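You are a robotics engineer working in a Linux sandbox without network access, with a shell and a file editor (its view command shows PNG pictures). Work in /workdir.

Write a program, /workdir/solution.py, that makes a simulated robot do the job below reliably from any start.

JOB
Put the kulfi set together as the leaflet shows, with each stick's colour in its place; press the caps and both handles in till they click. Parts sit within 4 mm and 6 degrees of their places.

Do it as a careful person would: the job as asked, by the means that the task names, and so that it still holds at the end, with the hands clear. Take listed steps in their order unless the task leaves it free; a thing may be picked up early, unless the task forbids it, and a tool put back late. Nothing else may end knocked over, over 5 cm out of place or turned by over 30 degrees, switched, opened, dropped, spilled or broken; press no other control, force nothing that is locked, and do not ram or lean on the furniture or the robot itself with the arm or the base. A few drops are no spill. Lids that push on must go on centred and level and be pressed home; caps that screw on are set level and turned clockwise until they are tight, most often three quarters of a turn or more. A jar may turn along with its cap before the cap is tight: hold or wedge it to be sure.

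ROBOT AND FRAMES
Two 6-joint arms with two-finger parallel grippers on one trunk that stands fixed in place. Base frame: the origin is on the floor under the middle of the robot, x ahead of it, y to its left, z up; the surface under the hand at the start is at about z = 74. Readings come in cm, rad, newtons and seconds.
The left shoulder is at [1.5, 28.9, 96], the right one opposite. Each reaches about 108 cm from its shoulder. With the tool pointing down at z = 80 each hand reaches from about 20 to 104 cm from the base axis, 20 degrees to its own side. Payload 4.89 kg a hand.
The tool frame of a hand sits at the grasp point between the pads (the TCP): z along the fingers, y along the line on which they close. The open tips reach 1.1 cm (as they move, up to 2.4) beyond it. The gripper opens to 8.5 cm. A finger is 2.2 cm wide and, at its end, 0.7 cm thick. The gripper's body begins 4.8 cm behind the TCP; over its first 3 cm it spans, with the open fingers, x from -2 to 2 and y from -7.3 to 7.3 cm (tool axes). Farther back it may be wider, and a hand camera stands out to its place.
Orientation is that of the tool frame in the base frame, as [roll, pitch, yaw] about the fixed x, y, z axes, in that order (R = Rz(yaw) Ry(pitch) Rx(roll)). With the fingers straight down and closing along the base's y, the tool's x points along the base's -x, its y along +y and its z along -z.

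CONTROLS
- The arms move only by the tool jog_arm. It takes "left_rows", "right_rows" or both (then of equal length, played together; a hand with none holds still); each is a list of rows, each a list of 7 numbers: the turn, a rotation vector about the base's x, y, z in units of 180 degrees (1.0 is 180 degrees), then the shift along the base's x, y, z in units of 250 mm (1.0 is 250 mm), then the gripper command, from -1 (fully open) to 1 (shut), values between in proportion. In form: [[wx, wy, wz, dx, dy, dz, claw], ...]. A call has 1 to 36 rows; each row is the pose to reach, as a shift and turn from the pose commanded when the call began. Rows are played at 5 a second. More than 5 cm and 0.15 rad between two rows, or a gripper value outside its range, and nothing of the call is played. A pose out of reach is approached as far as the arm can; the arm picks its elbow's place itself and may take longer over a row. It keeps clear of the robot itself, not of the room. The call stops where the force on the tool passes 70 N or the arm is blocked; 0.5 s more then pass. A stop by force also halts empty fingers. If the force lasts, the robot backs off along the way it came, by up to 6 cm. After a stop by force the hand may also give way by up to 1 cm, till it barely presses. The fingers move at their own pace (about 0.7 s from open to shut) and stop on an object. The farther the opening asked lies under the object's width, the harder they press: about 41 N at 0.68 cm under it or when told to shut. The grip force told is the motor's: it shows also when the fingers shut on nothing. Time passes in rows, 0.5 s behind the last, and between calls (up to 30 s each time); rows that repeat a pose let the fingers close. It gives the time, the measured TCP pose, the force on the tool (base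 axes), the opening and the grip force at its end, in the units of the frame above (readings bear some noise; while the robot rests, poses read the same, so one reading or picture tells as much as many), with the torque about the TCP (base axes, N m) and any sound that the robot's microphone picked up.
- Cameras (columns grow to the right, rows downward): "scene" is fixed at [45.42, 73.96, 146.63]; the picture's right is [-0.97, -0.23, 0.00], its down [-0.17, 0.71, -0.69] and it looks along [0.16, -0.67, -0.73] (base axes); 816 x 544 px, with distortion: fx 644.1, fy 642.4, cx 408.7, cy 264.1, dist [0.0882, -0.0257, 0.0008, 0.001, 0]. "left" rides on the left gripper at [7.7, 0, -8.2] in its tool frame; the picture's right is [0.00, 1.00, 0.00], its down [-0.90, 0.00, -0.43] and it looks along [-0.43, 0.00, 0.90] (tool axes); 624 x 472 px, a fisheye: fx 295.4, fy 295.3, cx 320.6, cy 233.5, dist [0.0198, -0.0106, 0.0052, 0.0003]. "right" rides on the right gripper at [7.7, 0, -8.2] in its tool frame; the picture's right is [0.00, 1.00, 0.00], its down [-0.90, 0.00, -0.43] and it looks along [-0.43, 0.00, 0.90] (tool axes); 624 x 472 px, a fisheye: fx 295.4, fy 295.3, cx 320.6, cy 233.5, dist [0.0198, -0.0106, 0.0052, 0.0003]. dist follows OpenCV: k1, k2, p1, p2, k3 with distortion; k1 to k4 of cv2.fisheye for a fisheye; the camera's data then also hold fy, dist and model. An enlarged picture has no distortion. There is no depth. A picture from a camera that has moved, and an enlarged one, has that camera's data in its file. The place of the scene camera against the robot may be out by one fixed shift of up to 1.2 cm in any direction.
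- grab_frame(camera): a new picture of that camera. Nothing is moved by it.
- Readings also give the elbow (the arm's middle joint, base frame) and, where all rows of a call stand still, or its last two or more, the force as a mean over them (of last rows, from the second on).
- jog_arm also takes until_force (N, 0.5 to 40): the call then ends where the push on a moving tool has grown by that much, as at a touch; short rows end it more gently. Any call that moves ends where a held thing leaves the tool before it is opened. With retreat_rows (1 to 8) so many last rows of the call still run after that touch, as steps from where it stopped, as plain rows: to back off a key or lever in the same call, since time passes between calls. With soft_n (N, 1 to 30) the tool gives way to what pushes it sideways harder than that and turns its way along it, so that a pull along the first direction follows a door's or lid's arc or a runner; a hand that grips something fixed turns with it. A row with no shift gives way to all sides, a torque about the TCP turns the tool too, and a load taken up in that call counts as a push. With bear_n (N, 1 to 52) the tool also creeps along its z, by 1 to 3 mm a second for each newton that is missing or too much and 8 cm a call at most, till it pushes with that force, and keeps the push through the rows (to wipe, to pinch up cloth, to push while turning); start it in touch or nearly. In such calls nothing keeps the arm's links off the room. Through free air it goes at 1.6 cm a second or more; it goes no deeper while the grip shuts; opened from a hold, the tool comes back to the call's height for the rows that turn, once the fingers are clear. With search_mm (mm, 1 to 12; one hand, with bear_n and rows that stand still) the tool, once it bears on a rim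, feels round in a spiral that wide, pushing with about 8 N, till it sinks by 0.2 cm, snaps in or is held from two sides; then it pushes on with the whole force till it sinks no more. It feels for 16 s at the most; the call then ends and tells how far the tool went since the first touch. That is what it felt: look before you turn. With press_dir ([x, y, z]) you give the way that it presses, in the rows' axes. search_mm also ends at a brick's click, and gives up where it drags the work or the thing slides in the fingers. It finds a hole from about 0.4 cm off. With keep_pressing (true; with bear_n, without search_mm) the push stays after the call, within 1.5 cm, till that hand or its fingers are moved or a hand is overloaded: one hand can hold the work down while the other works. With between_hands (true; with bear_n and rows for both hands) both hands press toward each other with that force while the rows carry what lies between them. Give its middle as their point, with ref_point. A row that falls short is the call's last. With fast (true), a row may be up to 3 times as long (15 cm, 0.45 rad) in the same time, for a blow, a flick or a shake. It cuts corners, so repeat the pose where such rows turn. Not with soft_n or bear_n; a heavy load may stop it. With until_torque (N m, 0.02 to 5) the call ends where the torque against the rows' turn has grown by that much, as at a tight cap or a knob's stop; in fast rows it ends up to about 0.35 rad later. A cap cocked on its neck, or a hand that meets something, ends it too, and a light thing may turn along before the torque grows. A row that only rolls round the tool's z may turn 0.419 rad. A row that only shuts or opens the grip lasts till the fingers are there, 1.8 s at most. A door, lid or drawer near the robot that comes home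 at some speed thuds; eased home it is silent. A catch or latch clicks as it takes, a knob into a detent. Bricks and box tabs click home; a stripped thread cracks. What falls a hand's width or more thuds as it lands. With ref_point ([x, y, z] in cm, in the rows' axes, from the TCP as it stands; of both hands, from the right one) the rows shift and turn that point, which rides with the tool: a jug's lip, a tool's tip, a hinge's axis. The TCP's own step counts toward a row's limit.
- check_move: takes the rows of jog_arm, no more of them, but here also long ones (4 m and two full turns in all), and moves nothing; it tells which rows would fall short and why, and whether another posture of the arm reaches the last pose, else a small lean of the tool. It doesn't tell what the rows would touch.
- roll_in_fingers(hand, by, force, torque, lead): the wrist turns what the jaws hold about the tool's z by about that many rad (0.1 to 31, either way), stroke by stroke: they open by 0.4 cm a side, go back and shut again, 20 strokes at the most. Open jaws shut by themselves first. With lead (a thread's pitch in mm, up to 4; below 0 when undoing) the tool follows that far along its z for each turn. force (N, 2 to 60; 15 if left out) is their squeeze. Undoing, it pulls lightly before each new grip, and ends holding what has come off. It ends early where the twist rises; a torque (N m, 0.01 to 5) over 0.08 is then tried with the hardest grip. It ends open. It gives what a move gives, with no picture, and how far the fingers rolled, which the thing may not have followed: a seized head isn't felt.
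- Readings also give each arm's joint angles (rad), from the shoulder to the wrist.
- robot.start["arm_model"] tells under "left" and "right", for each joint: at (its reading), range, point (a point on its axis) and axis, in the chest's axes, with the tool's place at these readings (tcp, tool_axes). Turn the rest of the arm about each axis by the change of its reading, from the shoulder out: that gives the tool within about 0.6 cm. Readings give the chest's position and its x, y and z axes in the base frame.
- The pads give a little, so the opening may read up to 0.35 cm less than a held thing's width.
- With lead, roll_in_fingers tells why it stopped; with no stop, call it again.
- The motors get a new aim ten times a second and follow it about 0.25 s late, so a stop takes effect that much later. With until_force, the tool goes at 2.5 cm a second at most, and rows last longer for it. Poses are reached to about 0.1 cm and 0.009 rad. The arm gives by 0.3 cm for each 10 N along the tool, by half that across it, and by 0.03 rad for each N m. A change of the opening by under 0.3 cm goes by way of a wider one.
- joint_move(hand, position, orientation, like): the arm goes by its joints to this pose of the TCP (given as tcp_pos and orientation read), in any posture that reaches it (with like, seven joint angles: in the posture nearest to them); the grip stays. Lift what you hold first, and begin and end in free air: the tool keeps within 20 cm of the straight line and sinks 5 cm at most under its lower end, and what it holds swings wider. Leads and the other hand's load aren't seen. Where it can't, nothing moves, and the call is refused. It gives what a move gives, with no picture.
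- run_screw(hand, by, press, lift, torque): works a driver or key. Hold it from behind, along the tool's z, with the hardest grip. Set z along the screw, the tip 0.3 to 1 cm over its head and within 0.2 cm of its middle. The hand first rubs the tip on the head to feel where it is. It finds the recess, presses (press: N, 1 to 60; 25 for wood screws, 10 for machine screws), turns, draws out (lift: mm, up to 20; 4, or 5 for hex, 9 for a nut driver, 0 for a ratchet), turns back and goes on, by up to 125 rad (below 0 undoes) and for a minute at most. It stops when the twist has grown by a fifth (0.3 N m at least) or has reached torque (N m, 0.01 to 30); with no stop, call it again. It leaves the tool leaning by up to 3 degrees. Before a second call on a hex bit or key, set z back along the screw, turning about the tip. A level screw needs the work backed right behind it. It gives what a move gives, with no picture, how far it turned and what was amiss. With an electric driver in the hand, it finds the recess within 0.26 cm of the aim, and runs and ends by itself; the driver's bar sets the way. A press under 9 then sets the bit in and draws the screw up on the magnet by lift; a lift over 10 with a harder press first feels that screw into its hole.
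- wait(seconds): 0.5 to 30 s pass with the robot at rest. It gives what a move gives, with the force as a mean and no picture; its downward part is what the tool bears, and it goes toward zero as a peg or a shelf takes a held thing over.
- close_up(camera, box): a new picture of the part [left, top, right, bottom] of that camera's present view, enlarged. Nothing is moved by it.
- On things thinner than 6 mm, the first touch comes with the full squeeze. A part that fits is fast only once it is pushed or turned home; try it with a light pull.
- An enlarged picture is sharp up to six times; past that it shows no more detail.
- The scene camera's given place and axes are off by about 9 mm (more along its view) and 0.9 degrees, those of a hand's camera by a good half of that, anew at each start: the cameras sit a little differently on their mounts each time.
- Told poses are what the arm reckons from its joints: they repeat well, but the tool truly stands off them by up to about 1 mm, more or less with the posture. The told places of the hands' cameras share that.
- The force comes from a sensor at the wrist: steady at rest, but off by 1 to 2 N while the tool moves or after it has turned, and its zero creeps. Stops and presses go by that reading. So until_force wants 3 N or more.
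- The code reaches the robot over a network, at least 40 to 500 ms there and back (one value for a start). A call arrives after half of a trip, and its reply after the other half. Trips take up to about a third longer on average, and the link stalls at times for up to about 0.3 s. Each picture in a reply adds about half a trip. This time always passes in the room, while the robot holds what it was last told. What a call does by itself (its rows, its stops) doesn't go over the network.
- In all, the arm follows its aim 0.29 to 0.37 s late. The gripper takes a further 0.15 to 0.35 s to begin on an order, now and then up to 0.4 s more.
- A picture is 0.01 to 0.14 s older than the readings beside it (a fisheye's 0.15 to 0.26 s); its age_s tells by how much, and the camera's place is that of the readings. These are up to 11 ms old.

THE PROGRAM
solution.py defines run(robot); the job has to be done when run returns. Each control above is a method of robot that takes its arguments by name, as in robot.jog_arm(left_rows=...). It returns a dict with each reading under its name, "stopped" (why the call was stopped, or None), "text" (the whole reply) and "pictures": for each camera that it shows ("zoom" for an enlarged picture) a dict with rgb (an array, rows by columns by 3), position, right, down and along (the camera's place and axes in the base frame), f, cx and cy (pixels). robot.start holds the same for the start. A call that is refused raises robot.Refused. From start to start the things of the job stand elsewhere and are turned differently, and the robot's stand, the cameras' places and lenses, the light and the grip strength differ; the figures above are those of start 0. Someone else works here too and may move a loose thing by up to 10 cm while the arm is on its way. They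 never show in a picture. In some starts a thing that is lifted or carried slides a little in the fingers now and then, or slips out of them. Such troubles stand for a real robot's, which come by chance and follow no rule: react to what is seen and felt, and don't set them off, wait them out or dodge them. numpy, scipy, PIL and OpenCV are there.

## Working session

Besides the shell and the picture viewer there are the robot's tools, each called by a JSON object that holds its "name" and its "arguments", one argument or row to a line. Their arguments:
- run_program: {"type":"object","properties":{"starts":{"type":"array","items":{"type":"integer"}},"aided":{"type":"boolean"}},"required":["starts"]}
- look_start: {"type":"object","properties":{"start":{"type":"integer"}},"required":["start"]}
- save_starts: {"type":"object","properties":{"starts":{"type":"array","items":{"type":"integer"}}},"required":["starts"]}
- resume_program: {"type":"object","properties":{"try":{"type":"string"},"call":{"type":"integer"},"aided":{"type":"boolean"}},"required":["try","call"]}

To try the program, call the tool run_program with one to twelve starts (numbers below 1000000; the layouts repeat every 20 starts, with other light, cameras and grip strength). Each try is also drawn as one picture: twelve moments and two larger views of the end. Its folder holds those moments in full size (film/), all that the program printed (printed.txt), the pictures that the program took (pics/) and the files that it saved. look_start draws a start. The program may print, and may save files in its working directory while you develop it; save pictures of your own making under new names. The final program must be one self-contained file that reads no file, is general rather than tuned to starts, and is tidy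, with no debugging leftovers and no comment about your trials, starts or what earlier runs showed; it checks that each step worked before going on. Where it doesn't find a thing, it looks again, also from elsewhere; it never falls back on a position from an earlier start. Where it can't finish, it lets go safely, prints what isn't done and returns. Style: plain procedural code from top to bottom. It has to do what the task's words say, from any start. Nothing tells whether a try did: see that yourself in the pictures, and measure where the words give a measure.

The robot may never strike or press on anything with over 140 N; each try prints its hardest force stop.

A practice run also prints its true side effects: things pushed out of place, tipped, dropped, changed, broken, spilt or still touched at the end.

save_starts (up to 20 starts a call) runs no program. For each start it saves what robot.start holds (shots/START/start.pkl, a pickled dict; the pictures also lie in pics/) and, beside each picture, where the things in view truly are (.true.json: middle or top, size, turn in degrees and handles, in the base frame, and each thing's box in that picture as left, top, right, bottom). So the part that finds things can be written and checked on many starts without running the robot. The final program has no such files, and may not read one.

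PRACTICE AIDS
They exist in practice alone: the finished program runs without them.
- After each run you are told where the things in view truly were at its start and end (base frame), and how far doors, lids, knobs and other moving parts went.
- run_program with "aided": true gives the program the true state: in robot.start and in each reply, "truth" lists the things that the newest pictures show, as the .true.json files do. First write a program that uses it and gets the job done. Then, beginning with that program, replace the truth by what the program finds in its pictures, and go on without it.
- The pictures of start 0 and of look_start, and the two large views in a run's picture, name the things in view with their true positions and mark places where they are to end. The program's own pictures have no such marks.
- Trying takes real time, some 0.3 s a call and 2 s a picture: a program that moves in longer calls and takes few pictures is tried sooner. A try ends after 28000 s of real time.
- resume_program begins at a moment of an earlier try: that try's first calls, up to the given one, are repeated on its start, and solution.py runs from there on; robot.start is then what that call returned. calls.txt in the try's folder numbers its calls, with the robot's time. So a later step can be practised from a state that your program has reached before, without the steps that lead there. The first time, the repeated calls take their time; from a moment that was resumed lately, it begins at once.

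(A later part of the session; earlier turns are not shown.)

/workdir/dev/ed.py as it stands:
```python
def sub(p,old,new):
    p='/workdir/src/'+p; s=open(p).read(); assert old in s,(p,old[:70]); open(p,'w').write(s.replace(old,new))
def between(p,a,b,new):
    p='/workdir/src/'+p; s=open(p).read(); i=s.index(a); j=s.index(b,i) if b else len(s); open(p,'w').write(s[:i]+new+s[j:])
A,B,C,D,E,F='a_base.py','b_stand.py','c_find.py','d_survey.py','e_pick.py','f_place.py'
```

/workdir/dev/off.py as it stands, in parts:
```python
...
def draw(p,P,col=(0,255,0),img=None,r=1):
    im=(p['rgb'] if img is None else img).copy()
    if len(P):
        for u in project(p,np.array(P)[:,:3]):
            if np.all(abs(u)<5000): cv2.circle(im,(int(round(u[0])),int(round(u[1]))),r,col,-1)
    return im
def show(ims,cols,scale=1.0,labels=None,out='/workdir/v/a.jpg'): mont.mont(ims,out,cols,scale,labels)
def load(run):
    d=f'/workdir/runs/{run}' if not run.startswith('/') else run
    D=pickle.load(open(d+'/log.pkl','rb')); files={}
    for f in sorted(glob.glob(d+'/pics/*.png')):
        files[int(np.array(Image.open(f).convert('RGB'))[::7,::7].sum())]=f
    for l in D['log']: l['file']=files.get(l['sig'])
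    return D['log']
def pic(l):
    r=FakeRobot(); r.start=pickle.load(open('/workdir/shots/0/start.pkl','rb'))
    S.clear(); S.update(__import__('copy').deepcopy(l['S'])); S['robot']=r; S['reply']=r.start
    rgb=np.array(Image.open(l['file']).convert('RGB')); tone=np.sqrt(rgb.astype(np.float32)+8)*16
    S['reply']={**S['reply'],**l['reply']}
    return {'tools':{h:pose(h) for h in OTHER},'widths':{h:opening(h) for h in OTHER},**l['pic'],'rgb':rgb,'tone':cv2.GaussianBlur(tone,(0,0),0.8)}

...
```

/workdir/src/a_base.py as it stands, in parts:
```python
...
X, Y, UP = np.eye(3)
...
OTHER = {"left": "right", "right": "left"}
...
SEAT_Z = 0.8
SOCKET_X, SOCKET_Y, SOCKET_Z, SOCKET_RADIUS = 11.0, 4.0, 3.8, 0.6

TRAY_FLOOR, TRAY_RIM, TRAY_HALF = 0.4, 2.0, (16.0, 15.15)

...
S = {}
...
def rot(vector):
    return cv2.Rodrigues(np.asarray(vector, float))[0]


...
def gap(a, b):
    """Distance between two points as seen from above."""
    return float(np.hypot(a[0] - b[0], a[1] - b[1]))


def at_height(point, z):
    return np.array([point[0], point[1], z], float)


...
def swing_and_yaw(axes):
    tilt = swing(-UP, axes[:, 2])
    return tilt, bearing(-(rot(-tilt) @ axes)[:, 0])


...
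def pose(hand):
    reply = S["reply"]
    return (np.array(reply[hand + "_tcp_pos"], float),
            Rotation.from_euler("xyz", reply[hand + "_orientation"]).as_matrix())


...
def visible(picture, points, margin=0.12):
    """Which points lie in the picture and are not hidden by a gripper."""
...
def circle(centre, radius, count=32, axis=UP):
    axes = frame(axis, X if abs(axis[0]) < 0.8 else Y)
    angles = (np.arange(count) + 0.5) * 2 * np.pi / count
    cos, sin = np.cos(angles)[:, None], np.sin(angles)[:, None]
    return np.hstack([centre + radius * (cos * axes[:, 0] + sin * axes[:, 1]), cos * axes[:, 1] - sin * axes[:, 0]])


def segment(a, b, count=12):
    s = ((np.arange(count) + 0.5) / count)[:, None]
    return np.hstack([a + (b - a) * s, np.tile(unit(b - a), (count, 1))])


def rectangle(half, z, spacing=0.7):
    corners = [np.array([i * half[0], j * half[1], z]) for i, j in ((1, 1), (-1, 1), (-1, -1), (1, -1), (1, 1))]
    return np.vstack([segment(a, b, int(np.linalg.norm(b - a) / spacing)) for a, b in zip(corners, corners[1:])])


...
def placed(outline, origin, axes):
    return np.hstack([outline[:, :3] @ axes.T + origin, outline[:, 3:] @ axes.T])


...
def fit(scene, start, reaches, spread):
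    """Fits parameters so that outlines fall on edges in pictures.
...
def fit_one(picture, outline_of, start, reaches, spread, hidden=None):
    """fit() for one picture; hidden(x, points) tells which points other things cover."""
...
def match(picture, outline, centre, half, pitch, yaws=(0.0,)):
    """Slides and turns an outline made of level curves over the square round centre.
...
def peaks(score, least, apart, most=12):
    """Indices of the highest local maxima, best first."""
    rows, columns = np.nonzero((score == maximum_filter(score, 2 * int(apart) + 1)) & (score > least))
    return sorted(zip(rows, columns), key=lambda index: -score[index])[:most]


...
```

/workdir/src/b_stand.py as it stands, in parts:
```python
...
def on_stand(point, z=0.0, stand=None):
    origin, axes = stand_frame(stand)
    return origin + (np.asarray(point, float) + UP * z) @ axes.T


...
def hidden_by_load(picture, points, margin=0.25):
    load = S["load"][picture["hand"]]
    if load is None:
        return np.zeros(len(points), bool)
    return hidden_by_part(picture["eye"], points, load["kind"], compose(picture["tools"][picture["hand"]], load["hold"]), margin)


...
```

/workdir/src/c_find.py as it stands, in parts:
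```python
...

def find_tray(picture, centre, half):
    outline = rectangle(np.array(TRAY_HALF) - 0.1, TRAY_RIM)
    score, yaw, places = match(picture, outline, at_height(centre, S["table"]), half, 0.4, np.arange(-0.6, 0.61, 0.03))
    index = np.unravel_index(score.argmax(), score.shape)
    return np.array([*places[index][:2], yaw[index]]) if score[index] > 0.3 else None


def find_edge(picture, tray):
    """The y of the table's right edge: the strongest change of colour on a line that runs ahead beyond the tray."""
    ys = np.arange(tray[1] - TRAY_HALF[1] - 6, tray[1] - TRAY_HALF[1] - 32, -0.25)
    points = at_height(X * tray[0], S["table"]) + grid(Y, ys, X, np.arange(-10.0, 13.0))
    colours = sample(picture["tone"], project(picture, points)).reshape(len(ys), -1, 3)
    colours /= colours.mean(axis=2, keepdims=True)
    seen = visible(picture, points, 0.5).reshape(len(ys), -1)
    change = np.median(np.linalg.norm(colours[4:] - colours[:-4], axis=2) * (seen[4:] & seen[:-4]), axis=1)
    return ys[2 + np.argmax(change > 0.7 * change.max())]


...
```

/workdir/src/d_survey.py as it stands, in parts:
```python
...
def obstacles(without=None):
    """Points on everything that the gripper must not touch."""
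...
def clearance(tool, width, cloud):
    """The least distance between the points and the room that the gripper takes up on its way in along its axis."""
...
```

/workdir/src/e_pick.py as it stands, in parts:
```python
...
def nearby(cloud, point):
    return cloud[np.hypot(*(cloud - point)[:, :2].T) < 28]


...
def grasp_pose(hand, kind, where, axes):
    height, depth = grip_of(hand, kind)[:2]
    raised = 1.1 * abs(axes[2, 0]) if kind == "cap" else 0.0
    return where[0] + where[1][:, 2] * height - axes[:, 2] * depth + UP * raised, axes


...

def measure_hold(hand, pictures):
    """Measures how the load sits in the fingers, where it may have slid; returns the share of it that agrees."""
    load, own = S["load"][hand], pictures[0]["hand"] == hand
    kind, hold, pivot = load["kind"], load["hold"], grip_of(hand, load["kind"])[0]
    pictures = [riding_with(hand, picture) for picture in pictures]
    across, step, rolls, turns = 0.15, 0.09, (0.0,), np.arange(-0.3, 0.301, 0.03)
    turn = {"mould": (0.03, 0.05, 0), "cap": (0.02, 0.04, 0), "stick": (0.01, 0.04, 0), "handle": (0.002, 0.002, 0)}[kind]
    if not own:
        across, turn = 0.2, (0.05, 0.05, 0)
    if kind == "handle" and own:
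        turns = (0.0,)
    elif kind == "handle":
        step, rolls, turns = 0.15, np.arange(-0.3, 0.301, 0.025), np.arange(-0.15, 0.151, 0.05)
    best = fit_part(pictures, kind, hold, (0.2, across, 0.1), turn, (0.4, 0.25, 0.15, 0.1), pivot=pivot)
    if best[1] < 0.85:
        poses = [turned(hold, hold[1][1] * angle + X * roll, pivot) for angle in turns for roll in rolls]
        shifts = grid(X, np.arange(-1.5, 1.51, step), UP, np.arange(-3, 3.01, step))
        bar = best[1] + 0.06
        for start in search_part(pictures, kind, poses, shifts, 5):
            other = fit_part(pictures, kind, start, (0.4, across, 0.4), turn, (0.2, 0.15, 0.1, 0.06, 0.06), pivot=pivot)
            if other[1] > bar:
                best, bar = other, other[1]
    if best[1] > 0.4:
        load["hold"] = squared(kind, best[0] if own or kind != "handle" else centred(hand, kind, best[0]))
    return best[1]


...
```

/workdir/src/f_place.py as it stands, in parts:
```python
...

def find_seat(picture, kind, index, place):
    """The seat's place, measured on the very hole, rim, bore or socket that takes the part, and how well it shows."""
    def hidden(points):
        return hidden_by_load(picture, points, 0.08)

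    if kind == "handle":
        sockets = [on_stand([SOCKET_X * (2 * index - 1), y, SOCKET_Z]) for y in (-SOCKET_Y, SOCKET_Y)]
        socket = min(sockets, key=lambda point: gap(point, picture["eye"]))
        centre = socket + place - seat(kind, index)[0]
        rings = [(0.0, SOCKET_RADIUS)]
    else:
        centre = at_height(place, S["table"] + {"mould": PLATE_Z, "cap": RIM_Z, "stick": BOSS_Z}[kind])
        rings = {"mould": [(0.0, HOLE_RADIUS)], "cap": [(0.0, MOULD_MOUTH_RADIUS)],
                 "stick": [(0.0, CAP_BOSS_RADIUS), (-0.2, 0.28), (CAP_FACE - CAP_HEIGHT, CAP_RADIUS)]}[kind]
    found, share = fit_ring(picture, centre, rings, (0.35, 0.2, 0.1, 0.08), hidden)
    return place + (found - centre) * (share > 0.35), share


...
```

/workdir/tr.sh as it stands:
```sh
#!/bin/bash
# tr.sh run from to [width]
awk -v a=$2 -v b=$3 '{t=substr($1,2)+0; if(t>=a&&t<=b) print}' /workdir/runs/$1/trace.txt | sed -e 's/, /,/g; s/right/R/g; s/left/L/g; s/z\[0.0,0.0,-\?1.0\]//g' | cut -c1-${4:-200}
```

```bash
cd /workdir && for s in 0 2 9 4 17; do echo == $s; ./tr.sh 012_start$s 55 900 170 | grep "measure_hold\|find_seat\|insert\|JOG\|take\|check_s" | sed 's/(<pic [0-9]*>\|<pic [0-9]*>//g; s/measure_hold/mh/; s/handle//g; s/find_seat/fs/'; done
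```

```text
== 0
[81 #41] take (R  ([51.43,-37.69,74.34] ) 1.37) -> True { ([0.1,0.04,12.43] z[-0.005,-0.004,-1.0]) 1.37}
[97 #47] mh (R  )) -> 0.90 { ([0.02,-0.26,12.23] z[-0.004,0.023,-1.0]) 1.37}
[100 #50] mh (R )) -> 0.84 { ([0.16,-0.46,12.32] z[-0.004,0.024,-1.0]) 1.37}
[100 #50] fs   0 [58.55,13.78,74.74]) -> ([58.51,13.61,74.74] 0.65) 
[104 #52] mh (R )) -> 0.89 { ([0.08,-0.41,12.39] z[-0.004,0.025,-1.0]) 1.37}
[104 #52] fs   0 [58.51,13.61,74.74]) -> ([58.56,13.63,74.74] 0.68) 
[114 #56] JOG R [58.59,13.8,87.19] F [-0.8,0.6,0.8] o 1.37 ['heard: snap']
[114 #56] insert (R [58.56,13.63,74.74] 0.03 False) -> (0.05 True) 
[115 #57] JOG R [58.61,13.69,87.19] F [-0.6,0.2,-0.1] o 2.3 ['heard: pop']
[118 #59] check_seated (R  0) -> (0.88 [0.053,-0.038,-0.133] [-0.001,0.001,1.0]) 
[131 #64] take (R  ([51.39,-32.16,74.34] ) 1.37) -> True { ([-0.03,-0.08,12.51] z[0.003,0.007,-1.0]) 1.37}
[147 #70] mh (R  )) -> 0.85 { ([-0.14,-0.39,12.3] z[0.005,0.034,-0.999]) 1.37}
[150 #73] mh (R )) -> 0.84 { ([-0.18,-0.57,12.69] z[0.005,0.036,-0.999]) 1.37}
[150 #73] fs   1 [59.18,-8.3,74.74]) -> ([59.18,-8.4,74.74] 0.54) 
[154 #75] mh (R )) -> 0.89 { ([-0.18,-0.59,12.65] z[0.006,0.036,-0.999]) 1.37}
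[154 #75] fs   1 [59.18,-8.4,74.74]) -> ([59.18,-8.42,74.74] 0.61) 
[159 #77] JOG R [59.08,-8.27,90.13] F [1.2,0.2,0.0] o 1.37 []
[159 #77] insert (R [59.18,-8.42,74.74] 0.04 False) -> (2.73 False) 
[175 #83] mh (R  )) -> 0.90 { ([-0.13,-0.44,12.28] z[0.003,0.038,-0.999]) 1.37}
[184 #86] mh (R )) -> 0.80 { ([0.08,-0.6,12.35] z[0.004,0.038,-0.999]) 1.37}
[184 #86] fs   1 [59.19,-8.29,74.74]) -> ([59.17,-8.41,74.74] 0.59) 
[188 #88] mh (R )) -> 0.88 { ([-0.12,-0.59,12.65] z[0.004,0.039,-0.999]) 1.37}
[188 #88] fs   1 [59.17,-8.41,74.74]) -> ([59.19,-8.44,74.74] 0.50) 
[198 #92] JOG R [59.14,-8.29,87.27] F [0.6,0.5,1.3] o 1.37 ['heard: snap']
[198 #92] insert (R [59.19,-8.44,74.74] 0.03 True) -> (-0.14 True) 
[202 #95] check_seated (R  1) -> (0.87 [0.038,0.079,-0.053] [-0.0,0.004,1.0]) 
== 2
[66 #41] take (R  ([51.46,-37.45,74.36] ) 1.37) -> True { ([0.04,-0.02,12.53] z[0.0,0.002,-1.0]) 1.36}
[80 #47] mh (R  )) -> 0.86 { ([0.04,-0.62,12.31] z[-0.007,0.054,-0.999]) 1.36}
[82 #50] mh (R )) -> 0.76 { ([-0.02,-0.45,12.42] z[-0.007,0.054,-0.999]) 1.36}
[82 #50] fs   0 [75.89,5.54,74.76]) -> ([75.75,5.5,74.76] 0.52) 
[85 #52] mh (R )) -> 0.82 { ([-0.09,-0.42,12.5] z[-0.007,0.054,-0.998]) 1.36}
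[85 #52] fs   0 [75.75,5.5,74.76]) -> ([75.74,5.47,74.76] 0.61) 
[93 #56] JOG R [76.04,5.29,87.3] F [1.4,0.4,0.7] o 1.36 ['heard: snap']
[93 #56] insert (R [75.74,5.47,74.76] 1.48 False) -> (0.04 True) 
[97 #59] check_seated (R  0) -> (0.86 [-0.023,-0.02,-0.069] [0.008,0.0,1.0]) 
[108 #64] take (R  ([51.45,-31.92,74.36] ) 1.37) -> True { ([0.08,-0.02,12.46] z[-0.007,0.002,-1.0]) 1.36}
[122 #70] mh (R  )) -> 0.87 { ([0.06,-0.71,12.26] z[-0.011,0.062,-0.998]) 1.36}
[132 #73] mh (R )) -> 0.83 { ([0.0,-0.56,12.38] z[-0.01,0.063,-0.998]) 1.36}
[132 #73] fs   1 [53.9,7.36,74.76]) -> ([53.77,7.28,74.76] 0.56) 
[134 #75] mh (R )) -> 0.85 { ([-0.04,-0.56,12.46] z[-0.01,0.063,-0.998]) 1.36}
[134 #75] fs   1 [53.77,7.28,74.76]) -> ([53.79,7.31,74.76] 0.54) 
[142 #79] JOG R [53.98,7.1,87.26] F [0.4,-0.2,0.4] o 1.36 ['heard: snap']
[142 #79] insert (R [53.79,7.31,74.76] 1.48 False) -> (0.03 True) 
[146 #82] check_seated (R  1) -> (0.85 [-0.037,0.027,-0.074] [0.004,0.001,1.0]) 
== 9
[75 #41] take (R  ([61.54,-31.88,74.35] ) 1.37) -> True { ([1.65,3.38,11.86] z[-0.143,-0.294,-0.945]) 1.32}
[90 #47] mh (R  )) -> 0.85 { ([1.63,2.7,11.81] z[-0.141,-0.235,-0.962]) 1.32}
[96 #50] mh (R )) -> 0.86 { ([1.31,2.75,12.28] z[-0.141,-0.232,-0.962]) 1.32}
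[96 #50] fs   0 [85.53,6.98,74.75]) -> ([85.53,6.98,74.75] 0.32) 
[99 #52] mh (R )) -> 0.88 { ([1.32,2.73,12.26] z[-0.142,-0.231,-0.963]) 1.32}
[99 #52] fs   0 [85.53,6.98,74.75]) -> ([85.65,6.97,74.75] 0.59) 
[104 #54] JOG R [85.45,6.57,90.01] F [-0.8,0.1,0.6] o 1.32 []
[104 #54] insert (R [85.65,6.97,74.75] 1.59 False) -> (2.64 False) 
[119 #60] mh (R  )) -> 0.81 { ([1.64,2.73,11.82] z[-0.139,-0.238,-0.961]) 1.32}
[133 #63] mh (R )) -> 0.86 { ([1.3,2.81,12.27] z[-0.14,-0.236,-0.962]) 1.32}
[133 #63] fs   0 [85.52,6.96,74.75]) -> ([85.65,7.04,74.75] 0.37) 
[136 #65] mh (R )) -> 0.86 { ([1.31,2.79,12.26] z[-0.14,-0.235,-0.962]) 1.32}
[136 #65] fs   0 [85.65,7.04,74.75]) -> ([85.65,6.96,74.75] 0.55) 
[140 #67] JOG R [85.49,6.44,90.24] F [0.1,0.1,0.4] o 1.32 []
[145 #68] JOG R [85.37,6.66,87.24] F [-1.4,1.6,1.4] o 1.32 ['the R tool went since the first touch: [-0.14,0.21,-2.99]','heard: snap','stopped in row 3 (R hand): it sank 
[145 #68] insert (R [85.65,6.96,74.75] 1.58 True) -> (-0.14 True) 
[149 #71] check_seated (R  0) -> (0.91 [0.004,0.082,-0.124] [-0.005,-0.004,1.0]) 
[162 #76] take (R  ([61.56,-37.37,74.35] ) 1.37) -> True { ([-0.03,0.02,12.52] z[0.004,-0.002,-1.0]) 1.36}
[177 #82] mh (R  )) -> 0.88 { ([-0.02,-0.65,12.26] z[0.006,0.056,-0.998]) 1.36}
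[191 #85] mh (R )) -> 0.89 { ([-0.34,-0.53,12.72] z[0.005,0.054,-0.999]) 1.36}
[191 #85] fs   1 [63.41,6.65,74.75]) -> ([63.32,6.65,74.75] 0.46) 
[193 #87] mh (R )) -> 0.88 { ([-0.33,-0.61,12.69] z[0.006,0.056,-0.998]) 1.36}
[193 #87] fs   1 [63.32,6.65,74.75]) -> ([63.37,6.6,74.75] 0.65) 
[198 #89] JOG R [63.52,6.37,90.11] F [0.4,1.8,-0.2] o 1.36 []
[198 #89] insert (R [63.37,6.6,74.75] 1.58 False) -> (2.65 False) 
[213 #95] mh (R  )) -> 0.88 { ([-0.07,-0.76,12.27] z[0.009,0.066,-0.998]) 1.36}
[226 #98] mh (R )) -> 0.89 { ([-0.37,-0.71,12.65] z[0.009,0.066,-0.998]) 1.36}
[226 #98] fs   1 [63.47,6.67,74.75]) -> ([63.32,6.61,74.75] 0.60) 
[229 #100] mh (R )) -> 0.88 { ([-0.38,-0.7,12.64] z[0.01,0.067,-0.998]) 1.36}
[229 #100] fs   1 [63.32,6.61,74.75]) -> ([63.35,6.59,74.75] 0.73) 
[234 #102] JOG R [63.52,6.44,90.06] F [0.4,0.8,-0.7] o 1.36 []
[239 #103] JOG R [63.62,6.52,87.31] F [0.6,-0.1,0.0] o 1.36 ['the R tool went since the first touch: [0.03,0.1,-2.77]','heard: snap','stopped in row 3 (R hand): it sank a
[239 #103] insert (R [63.35,6.59,74.75] 1.58 True) -> (-0.10 True) 
[243 #106] check_seated (R  1) -> (0.79 [0.01,0.039,-0.113] [0.001,-0.0,1.0]) 
== 4
[72 #41] take (R  ([46.76,-42.43,74.42] ) 1.37) -> True { ([-0.05,0.02,12.43] z[0.005,-0.002,-1.0]) 1.37}
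[87 #47] mh (R  )) -> 0.77 { ([0.08,-0.58,12.36] z[-0.0,0.051,-0.999]) 1.37}
[99 #50] mh (R )) -> 0.86 { ([-0.03,-0.76,12.4] z[0.0,0.052,-0.999]) 1.37}
[99 #50] fs   0 [58.73,4.7,74.82]) -> ([58.89,4.7,74.82] 0.40) 
[101 #52] mh (R )) -> 0.85 { ([-0.07,-0.76,12.46] z[0.001,0.054,-0.999]) 1.37}
[101 #52] fs   0 [58.89,4.7,74.82]) -> ([58.85,4.69,74.82] 0.41) 
[105 #54] JOG R [58.83,4.59,90.25] F [0.0,-0.3,0.2] o 1.37 []
[105 #54] insert (R [58.85,4.69,74.82] 2.10 False) -> (2.95 False) 
[120 #60] mh (R  )) -> 0.76 { ([0.04,-1.36,12.26] z[0.001,0.118,-0.993]) 1.37}
[134 #64] mh (R )) -> 0.76 { ([-0.05,-1.57,12.3] z[0.001,0.12,-0.993]) 1.37}
[134 #64] fs   0 [58.77,4.71,74.82]) -> ([58.83,4.64,74.82] 0.52) 
[137 #66] mh (R )) -> 0.81 { ([-0.09,-1.55,12.34] z[0.002,0.121,-0.993]) 1.37}
[137 #66] fs   0 [58.83,4.64,74.82]) -> ([58.8,4.67,74.82] 0.45) 
[142 #68] JOG R [58.74,4.63,90.08] F [-0.8,0.4,-0.5] o 1.37 []
[146 #69] JOG R [58.65,4.73,87.22] F [0.8,0.4,0.3] o 1.37 ['the R tool went since the first touch: [-0.05,0.08,-2.81]','heard: snap','stopped in row 3 (R hand): it sank a
[146 #69] insert (R [58.8,4.67,74.82] 2.10 True) -> (-0.03 True) 
[150 #72] check_seated (R  0) -> (0.83 [-0.093,0.04,-0.018] [0.003,0.003,1.0]) 
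[163 #77] take (R  ([46.79,-36.92,74.42] ) 1.37) -> True { ([-0.0,0.02,12.53] z[-0.002,-0.002,-1.0]) 1.37}
[178 #83] mh (R  )) -> 0.71 { ([0.13,-0.5,12.45] z[-0.01,0.043,-0.999]) 1.37}
[189 #86] mh (R )) -> 0.87 { ([0.07,-0.68,12.52] z[-0.01,0.045,-0.999]) 1.37}
[189 #86] fs   1 [39.69,-6.4,74.82]) -> ([39.6,-6.51,74.82] 0.53) 
[192 #88] mh (R )) -> 0.87 { ([0.06,-0.68,12.55] z[-0.01,0.046,-0.999]) 1.37}
[192 #88] fs   1 [39.6,-6.51,74.82]) -> ([39.64,-6.52,74.82] 0.70) 
[201 #92] JOG R [39.55,-6.6,87.47] F [-0.3,0.1,-0.5] o 1.37 []
[202 #93] JOG R [39.59,-6.65,87.47] F [-0.2,0.1,0.5] o 1.37 []
[204 #94] JOG R [39.58,-6.62,87.34] F [0.3,0.0,0.2] o 1.37 []
[204 #94] insert (R [39.64,-6.52,74.82] 2.10 False) -> (-0.04 False) 
[220 #100] mh (R  )) -> 0.75 { ([0.18,-0.46,12.44] z[-0.015,0.04,-0.999]) 1.37}
[232 #104] mh (R )) -> 0.90 { ([0.11,-0.63,12.5] z[-0.015,0.041,-0.999]) 1.37}
[232 #104] fs   1 [39.67,-6.6,74.82]) -> ([39.58,-6.73,74.82] 0.56) 
[235 #106] mh (R )) -> 0.86 { ([0.1,-0.65,12.53] z[-0.015,0.042,-0.999]) 1.37}
[235 #106] fs   1 [39.58,-6.73,74.82]) -> ([39.64,-6.73,74.82] 0.68) 
[239 #108] JOG R [39.6,-6.85,90.17] F [0.3,0.1,-1.3] o 1.37 []
[243 #109] JOG R [39.59,-6.73,87.39] F [0.2,-0.3,0.6] o 1.37 ['the R tool went since the first touch: [0.01,0.09,-0.08]','heard: snap','stopped in row 3 (R hand): it sank
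[243 #109] insert (R [39.64,-6.73,74.82] 2.10 True) -> (0.03 True) 
[247 #112] check_seated (R  1) -> (0.85 [-0.056,-0.026,-0.062] [0.004,-0.002,1.0]) 
== 17
[64 #41] take (R  ([65.9,-41.39,74.29] ) 1.37) -> True { ([1.74,-1.75,12.25] z[-0.149,0.152,-0.977]) 1.32}
[78 #47] mh (R  )) -> 0.93 { ([1.84,-2.41,11.97] z[-0.151,0.209,-0.966]) 1.32}
[81 #50] mh (R )) -> 0.93 { ([1.83,-2.25,12.08] z[-0.151,0.209,-0.966]) 1.32}
[81 #50] fs   0 [77.89,10.03,74.69]) -> ([77.99,9.88,74.69] 0.44) 
[82 #52] mh (R )) -> 0.92 { ([1.8,-2.23,12.09] z[-0.151,0.21,-0.966]) 1.32}
[82 #52] fs   0 [77.99,9.88,74.69]) -> ([77.9,9.85,74.69] 0.62) 
[86 #54] JOG R [77.81,9.51,89.9] F [-0.2,-0.3,-0.9] o 1.32 []
[86 #54] insert (R [77.9,9.85,74.69] -0.07 False) -> (2.79 False) 
[100 #60] mh (R  )) -> 0.89 { ([1.77,-2.38,11.97] z[-0.154,0.207,-0.966]) 1.32}
[103 #63] mh (R )) -> 0.89 { ([1.81,-2.21,12.07] z[-0.154,0.208,-0.966]) 1.32}
[103 #63] fs   0 [77.92,10.01,74.69]) -> ([77.98,9.87,74.69] 0.54) 
[105 #65] mh (R )) -> 0.91 { ([1.81,-2.21,12.12] z[-0.154,0.208,-0.966]) 1.32}
[105 #65] fs   0 [77.98,9.87,74.69]) -> ([77.97,9.89,74.69] 0.59) 
[109 #67] JOG R [77.8,9.57,89.88] F [-0.9,1.1,-1.0] o 1.32 []
[112 #68] JOG R [77.79,9.65,87.2] F [-0.4,0.1,0.6] o 1.32 ['the R tool went since the first touch: [-0.03,0.09,-0.08]','heard: snap','stopped in row 3 (R hand): it sank a
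[112 #68] insert (R [77.97,9.89,74.69] -0.06 True) -> (0.06 True) 
[115 #71] check_seated (R  0) -> (0.92 [-0.067,0.015,0.126] [0.008,0.002,1.0]) 
[126 #76] take (R  ([66.13,-46.93,74.29] ) 1.37) -> True { ([0.09,0.02,12.54] z[-0.0,-0.002,-1.0]) 1.36}
[140 #82] mh (R  )) -> 0.90 { ([0.11,-0.55,12.41] z[-0.002,0.048,-0.999]) 1.36}
[143 #85] mh (R )) -> 0.89 { ([0.12,-0.36,12.49] z[-0.002,0.048,-0.999]) 1.36}
[143 #85] fs   1 [76.56,-11.97,74.69]) -> ([76.48,-11.95,74.69] 0.45) 
[144 #87] mh (R )) -> 0.80 { ([0.09,-0.35,12.5] z[-0.002,0.048,-0.999]) 1.36}
[144 #87] fs   1 [76.48,-11.95,74.69]) -> ([76.5,-11.95,74.69] 0.45) 
[153 #91] JOG R [76.63,-12.18,87.23] F [1.6,0.3,0.8] o 1.36 ['heard: snap']
[153 #91] insert (R [76.5,-11.95,74.69] -0.06 False) -> (0.04 True) 
[156 #94] check_seated (R  1) -> (0.78 [0.012,0.01,0.026] [0.0,-0.004,1.0]) 
```

```bash
cd /workdir && cat > dev/t17.py <<'E'
exec(open('/workdir/dev/off.py').read())
for run in ('012_start0','012_start2','012_start9','012_start4','012_start17'):
  L=load(run)
  for l in [l for l in L if 'view_load' in l['who']][1::2][:3]:
    p=pic(l); idx=len(S['handles'])
    c=min([on_stand([SOCKET_X*(2*idx-1),y,SOCKET_Z]) for y in (-4,4)],key=lambda q:gap(q,p['eye']))
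    f=lambda x: np.vstack([circle(c+[x[0],x[1],0],x[2],40),circle(c+[x[0],x[1],0],x[3],30)])
    x,sh=fit_one(p,f,[0,0,.6,.38],(0.3,0.15,0.08,0.05,0.05),[.3,.3,.05,.05],lambda x,P:hidden_by_load(p,P,0.08))
    print(run,x,round(sh,2))
L=load('010_start17')
l=[l for l in L if abs(l['time']-471)<2 and 'look_again' in l['who']][0]; p=pic(l)
th=[t for t in [dict(kind='cap',where=(np.array([78.66,-23.35,74.3]),np.eye(3)))]][0]
tool=grasp_pose('right','cap',th['where'],pose('right')[1]); cloud=nearby(obstacles(),tool[0]); print(tool[0],swing_and_yaw(tool[1]),clearance(tool,6.5,cloud),S['trays'],S['table'])
im=draw(p,cloud,r=1); tips=[tool[0]+tool[1]@[x,y,1.8] for x in(-1.1,1.1) for y in(-3.95,-3.25,3.25,3.95)]
im=draw(p,tips,(255,0,0),im,2); show([im],1,1.3)
E
python3 dev/t17.py
```

```text
012_start0 [ 0.012 -0.052  0.65   0.373] 0.67
012_start0 [0.046 0.059 0.706 0.42 ] 0.92
012_start0 [0.024 0.039 0.699 0.415] 0.92
012_start2 [-0.066  0.006  0.687  0.418] 0.85
012_start2 [ 0.032 -0.012  0.673  0.407] 0.82
012_start9 [ 0.055 -0.043  0.575  0.348] 0.55
012_start9 [ 0.031 -0.065  0.579  0.362] 0.59
012_start9 [ 0.11  -0.024  0.644  0.374] 0.63
012_start4 [-0.02   0.014  0.687  0.407] 0.72
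012_start4 [-0.048 -0.008  0.663  0.384] 0.62
012_start4 [0.016 0.009 0.698 0.415] 0.96
012_start17 [ 0.01  -0.021  0.698  0.437] 0.89
012_start17 [-0.033 -0.089  0.577  0.332] 0.75
012_start17 [0.041 0.004 0.689 0.423] 0.83
[ 78.664 -23.35   76.752] (array([-0.   ,  0.002,  0.   ]), 0.3775920609359888) 0.5605686825908427 {'right': array([ 73.281, -36.645,   0.06 ]), 'left': array([74.521, 28.557,  0.   ])} 73.89914189255482
```

View /workdir/v/a.jpg

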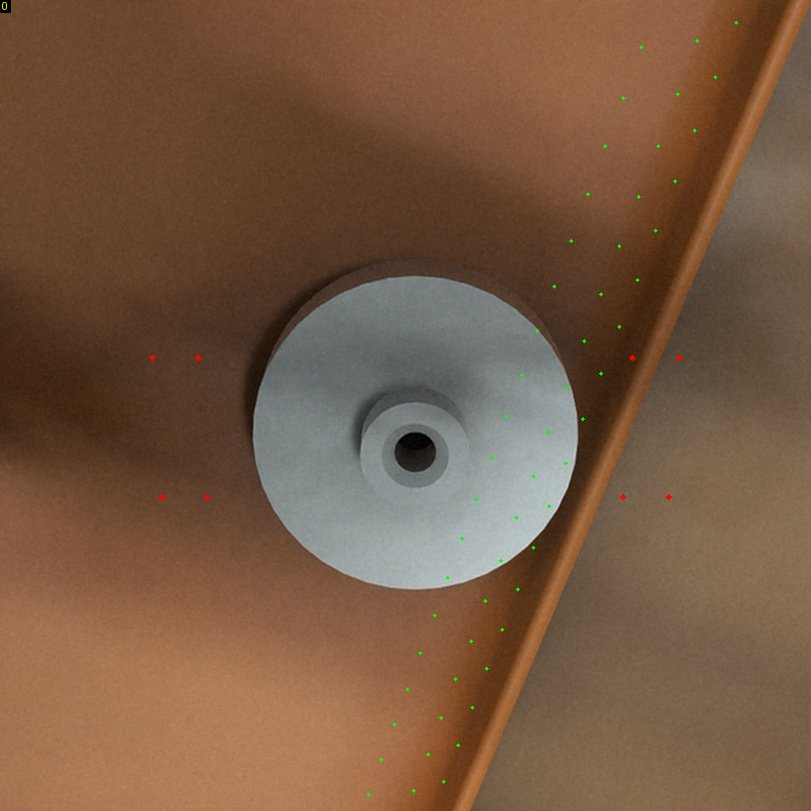

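```bash
cd /workdir && cat > dev/t18.py <<'E'
exec(open('/workdir/dev/off.py').read())
for run in sys.argv[1:]:
  L=load(run)
  for hand in OTHER:
    ls=[l for l in L if 'view_from' in l['who'] and l['pic']['hand']==hand][:5 if hand=='right' else 3]
    ps=[pic(l) for l in ls]; t=S['trays'][hand]
    def scene(x,m=False):
        o=np.vstack([rectangle(x[3:5]-0.0,TRAY_RIM-0.1,1.0)]); o=o[:0]
        for h in (x[3:5],):
            c=[np.array([i*h[0],j*h[1],TRAY_RIM-0.1]) for i,j in ((1,1),(-1,1),(-1,-1),(1,-1),(1,1))]
            o=np.vstack([segment(a+(b-a)*.07,b+(a-b)*.07,30) for a,b in zip(c,c[1:])])
        o=placed(o,at_height(x,S['table']),rot(UP*x[2]))
        return [visible(p,o[:,:3]) if m else (p,o) for p in ps]
    x,sh=fit(scene,[*t,*TRAY_HALF],(1.0,0.6,0.4,0.3,0.2,0.2),[1,1,.05,1,1])
    print(run,hand,t,x,np.round(sh,2))
E
python3 dev/t18.py 012_start0 012_start2 012_start9 012_start4 012_start17 010_start17 010_start7 010_start1
```

```text
012_start0 left [61.816 34.874  0.06 ] [62.031 34.355  0.056 15.611 15.135] [1. 1. 1.]
012_start0 right [ 59.347 -27.226   0.   ] [ 59.229 -27.389   0.004  15.495  15.171] [0.95 0.97 0.93 0.6  0.82]
012_start2 left [60.584 36.21  -0.12 ] [60.581 35.942 -0.098 15.665 15.086] [0.98 0.8  0.95]
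012_start2 right [ 59.07  -27.134   0.   ] [ 59.255 -27.007  -0.008  15.66   15.157] [0.94 0.77 0.45 0.98 0.8 ]
012_start9 left [70.651 36.487  0.   ] [70.748 36.54   0.006 15.627 15.181] [0.93 1.   1.  ]
012_start9 right [ 68.965 -26.921   0.   ] [ 69.314 -26.94   -0.002  15.512  15.034] [0.81 0.97 0.72 0.59 0.89]
012_start4 left [58.036 29.233  0.09 ] [58.029 29.797  0.087 15.59  15.148] [1.   0.99 0.97]
012_start4 right [ 54.62  -31.952   0.   ] [ 54.378 -32.072  -0.     15.472  15.194] [0.93 0.96 0.92 0.53 0.77]
012_start17 left [76.428 28.939  0.   ] [75.834 28.841  0.003 16.056 15.116] [0.62 0.69 0.74]
012_start17 right [ 72.139 -36.146   0.03 ] [ 71.532 -36.247   0.036  16.635  15.222] [0.91 0.5  0.28 0.73 0.49]
010_start17 left [74.521 28.557  0.   ] [74.744 28.841  0.002 15.603 15.09 ] [1.   0.99 1.  ]
010_start17 right [ 73.281 -36.645   0.06 ] [ 73.465 -36.257   0.042  15.578  15.243] [0.93 0.96 0.9  0.94 0.76]
010_start7 left [65.886 23.878 -0.12 ] [66.076 24.023 -0.118 15.589 15.115] [1.   0.56 1.  ]
010_start7 right [ 64.084 -37.274   0.   ] [ 64.201 -37.239  -0.006  15.474  15.19 ] [0.88 0.97 0.53 0.6  0.76]
010_start1 left [71.977 35.12  -0.09 ] [72.036 34.908 -0.079 15.647 15.127] [1.   0.96 1.  ]
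010_start1 right [ 69.449 -27.249   0.   ] [ 69.502 -27.336   0.002  15.624  15.199] [0.96 0.72 0.82 0.98 0.82]
```

```bash
cd /workdir && cat > /tmp/e.py <<'E'
exec(open('/workdir/dev/ed.py').read())
sub(A,'(16.0, 15.15)','(15.7, 15.25)')
sub(A,'SOCKET_X, SOCKET_Y, SOCKET_Z, SOCKET_RADIUS = 11.0, 4.0, 3.8, 0.6','SOCKET_X, SOCKET_Y, SOCKET_Z, SOCKET_RADIUS = 11.0, 4.0, 3.8, 0.7')
between(C,'def find_tray(','def find_edge(','''def find_tray(pictures, centre, half):
    """The tray's place and yaw; None if there is no tray within the square round centre."""
    outline = rectangle(np.array(TRAY_HALF) - 0.1, TRAY_RIM - 0.1, 1.0)

    def scene(x, masks=False):
        curve = placed(outline, at_height(x, S["table"]), rot(UP * x[2]))
        return [visible(picture, curve[:, :3]) if masks else (picture, curve) for picture in pictures]

    score, yaw, places = match(pictures[0], outline, at_height(centre, S["table"]), half, 0.4, np.arange(-0.6, 0.61, 0.03))
    fits = [fit(scene, [*places[index][:2], yaw[index]], (1.0, 0.6, 0.4, 0.3, 0.2), [1.0, 1.0, 0.05])
            for index in peaks(score, max(0.25, 0.6 * score.max()), 2, 5)]
    return max(fits, key=lambda item: sum(item[1]), default=(None,))[0]


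''')
E
python3 /tmp/e.py; cat > dev/t18.py <<'E'
exec(open('/workdir/dev/off.py').read())
for run in sys.argv[1:]:
  L=load(run)
  for hand in OTHER:
    ls=[l for l in L if 'view_from' in l['who'] and l['pic']['hand']==hand][:5 if hand=='right' else 3]
    ps=[pic(l) for l in ls]; t=S['trays'][hand]; t0=time.time()
    print(run,hand,t,find_tray(ps[:1],ps[0]['eye']+X*7,22),find_tray(ps[:4],ps[0]['eye']+X*7,22),round(time.time()-t0,1))
E
python3 dev/t18.py 012_start0 012_start2 012_start9 012_start4 012_start17 010_start17 010_start7 010_start1
```

```text
012_start0 left [61.816 34.874  0.06 ] [62.041 34.365  0.056] [62.03  34.36   0.056] 0.2
012_start0 right [ 59.347 -27.226   0.   ] [ 59.389 -27.395   0.005] [ 59.271 -27.398   0.004] 0.2
012_start2 left [60.584 36.21  -0.12 ] [60.623 35.92  -0.096] [60.596 35.978 -0.098] 0.3
012_start2 right [ 59.07  -27.134   0.   ] [ 59.298 -27.073  -0.007] [ 59.313 -27.02   -0.009] 0.3
012_start9 left [70.651 36.487  0.   ] [70.904 36.525  0.006] [70.738 36.532  0.006] 0.3
012_start9 right [ 68.965 -26.921   0.   ] [ 69.362 -27.163  -0.003] [ 69.393 -27.146  -0.002] 0.3
012_start4 left [58.036 29.233  0.09 ] [58.042 29.848  0.087] [58.034 29.8    0.087] 0.3
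012_start4 right [ 54.62  -31.952   0.   ] [ 54.498 -32.072  -0.002] [ 54.511 -32.057  -0.001] 0.2
012_start17 left [76.428 28.939  0.   ] [74.776 28.831  0.002] [74.746 28.831  0.002] 0.2
012_start17 right [ 72.139 -36.146   0.03 ] [ 73.476 -36.143   0.037] [ 73.482 -36.16    0.035] 0.4
010_start17 left [74.521 28.557  0.   ] [74.785 28.818 -0.001] [74.743 28.842  0.003] 0.2
010_start17 right [ 73.281 -36.645   0.06 ] [ 72.591 -36.221   0.039] [ 73.473 -36.246   0.04 ] 0.3
010_start7 left [65.886 23.878 -0.12 ] [66.058 24.017 -0.118] [66.077 23.997 -0.118] 0.2
010_start7 right [ 64.084 -37.274   0.   ] [ 64.376 -37.211  -0.007] [ 64.351 -37.238  -0.007] 0.2
010_start1 left [71.977 35.12  -0.09 ] [72.129 34.867 -0.08 ] [72.037 34.902 -0.079] 0.3
010_start1 right [ 69.449 -27.249   0.   ] [ 69.495 -27.357   0.002] [ 69.487 -27.344   0.002] 0.3
```

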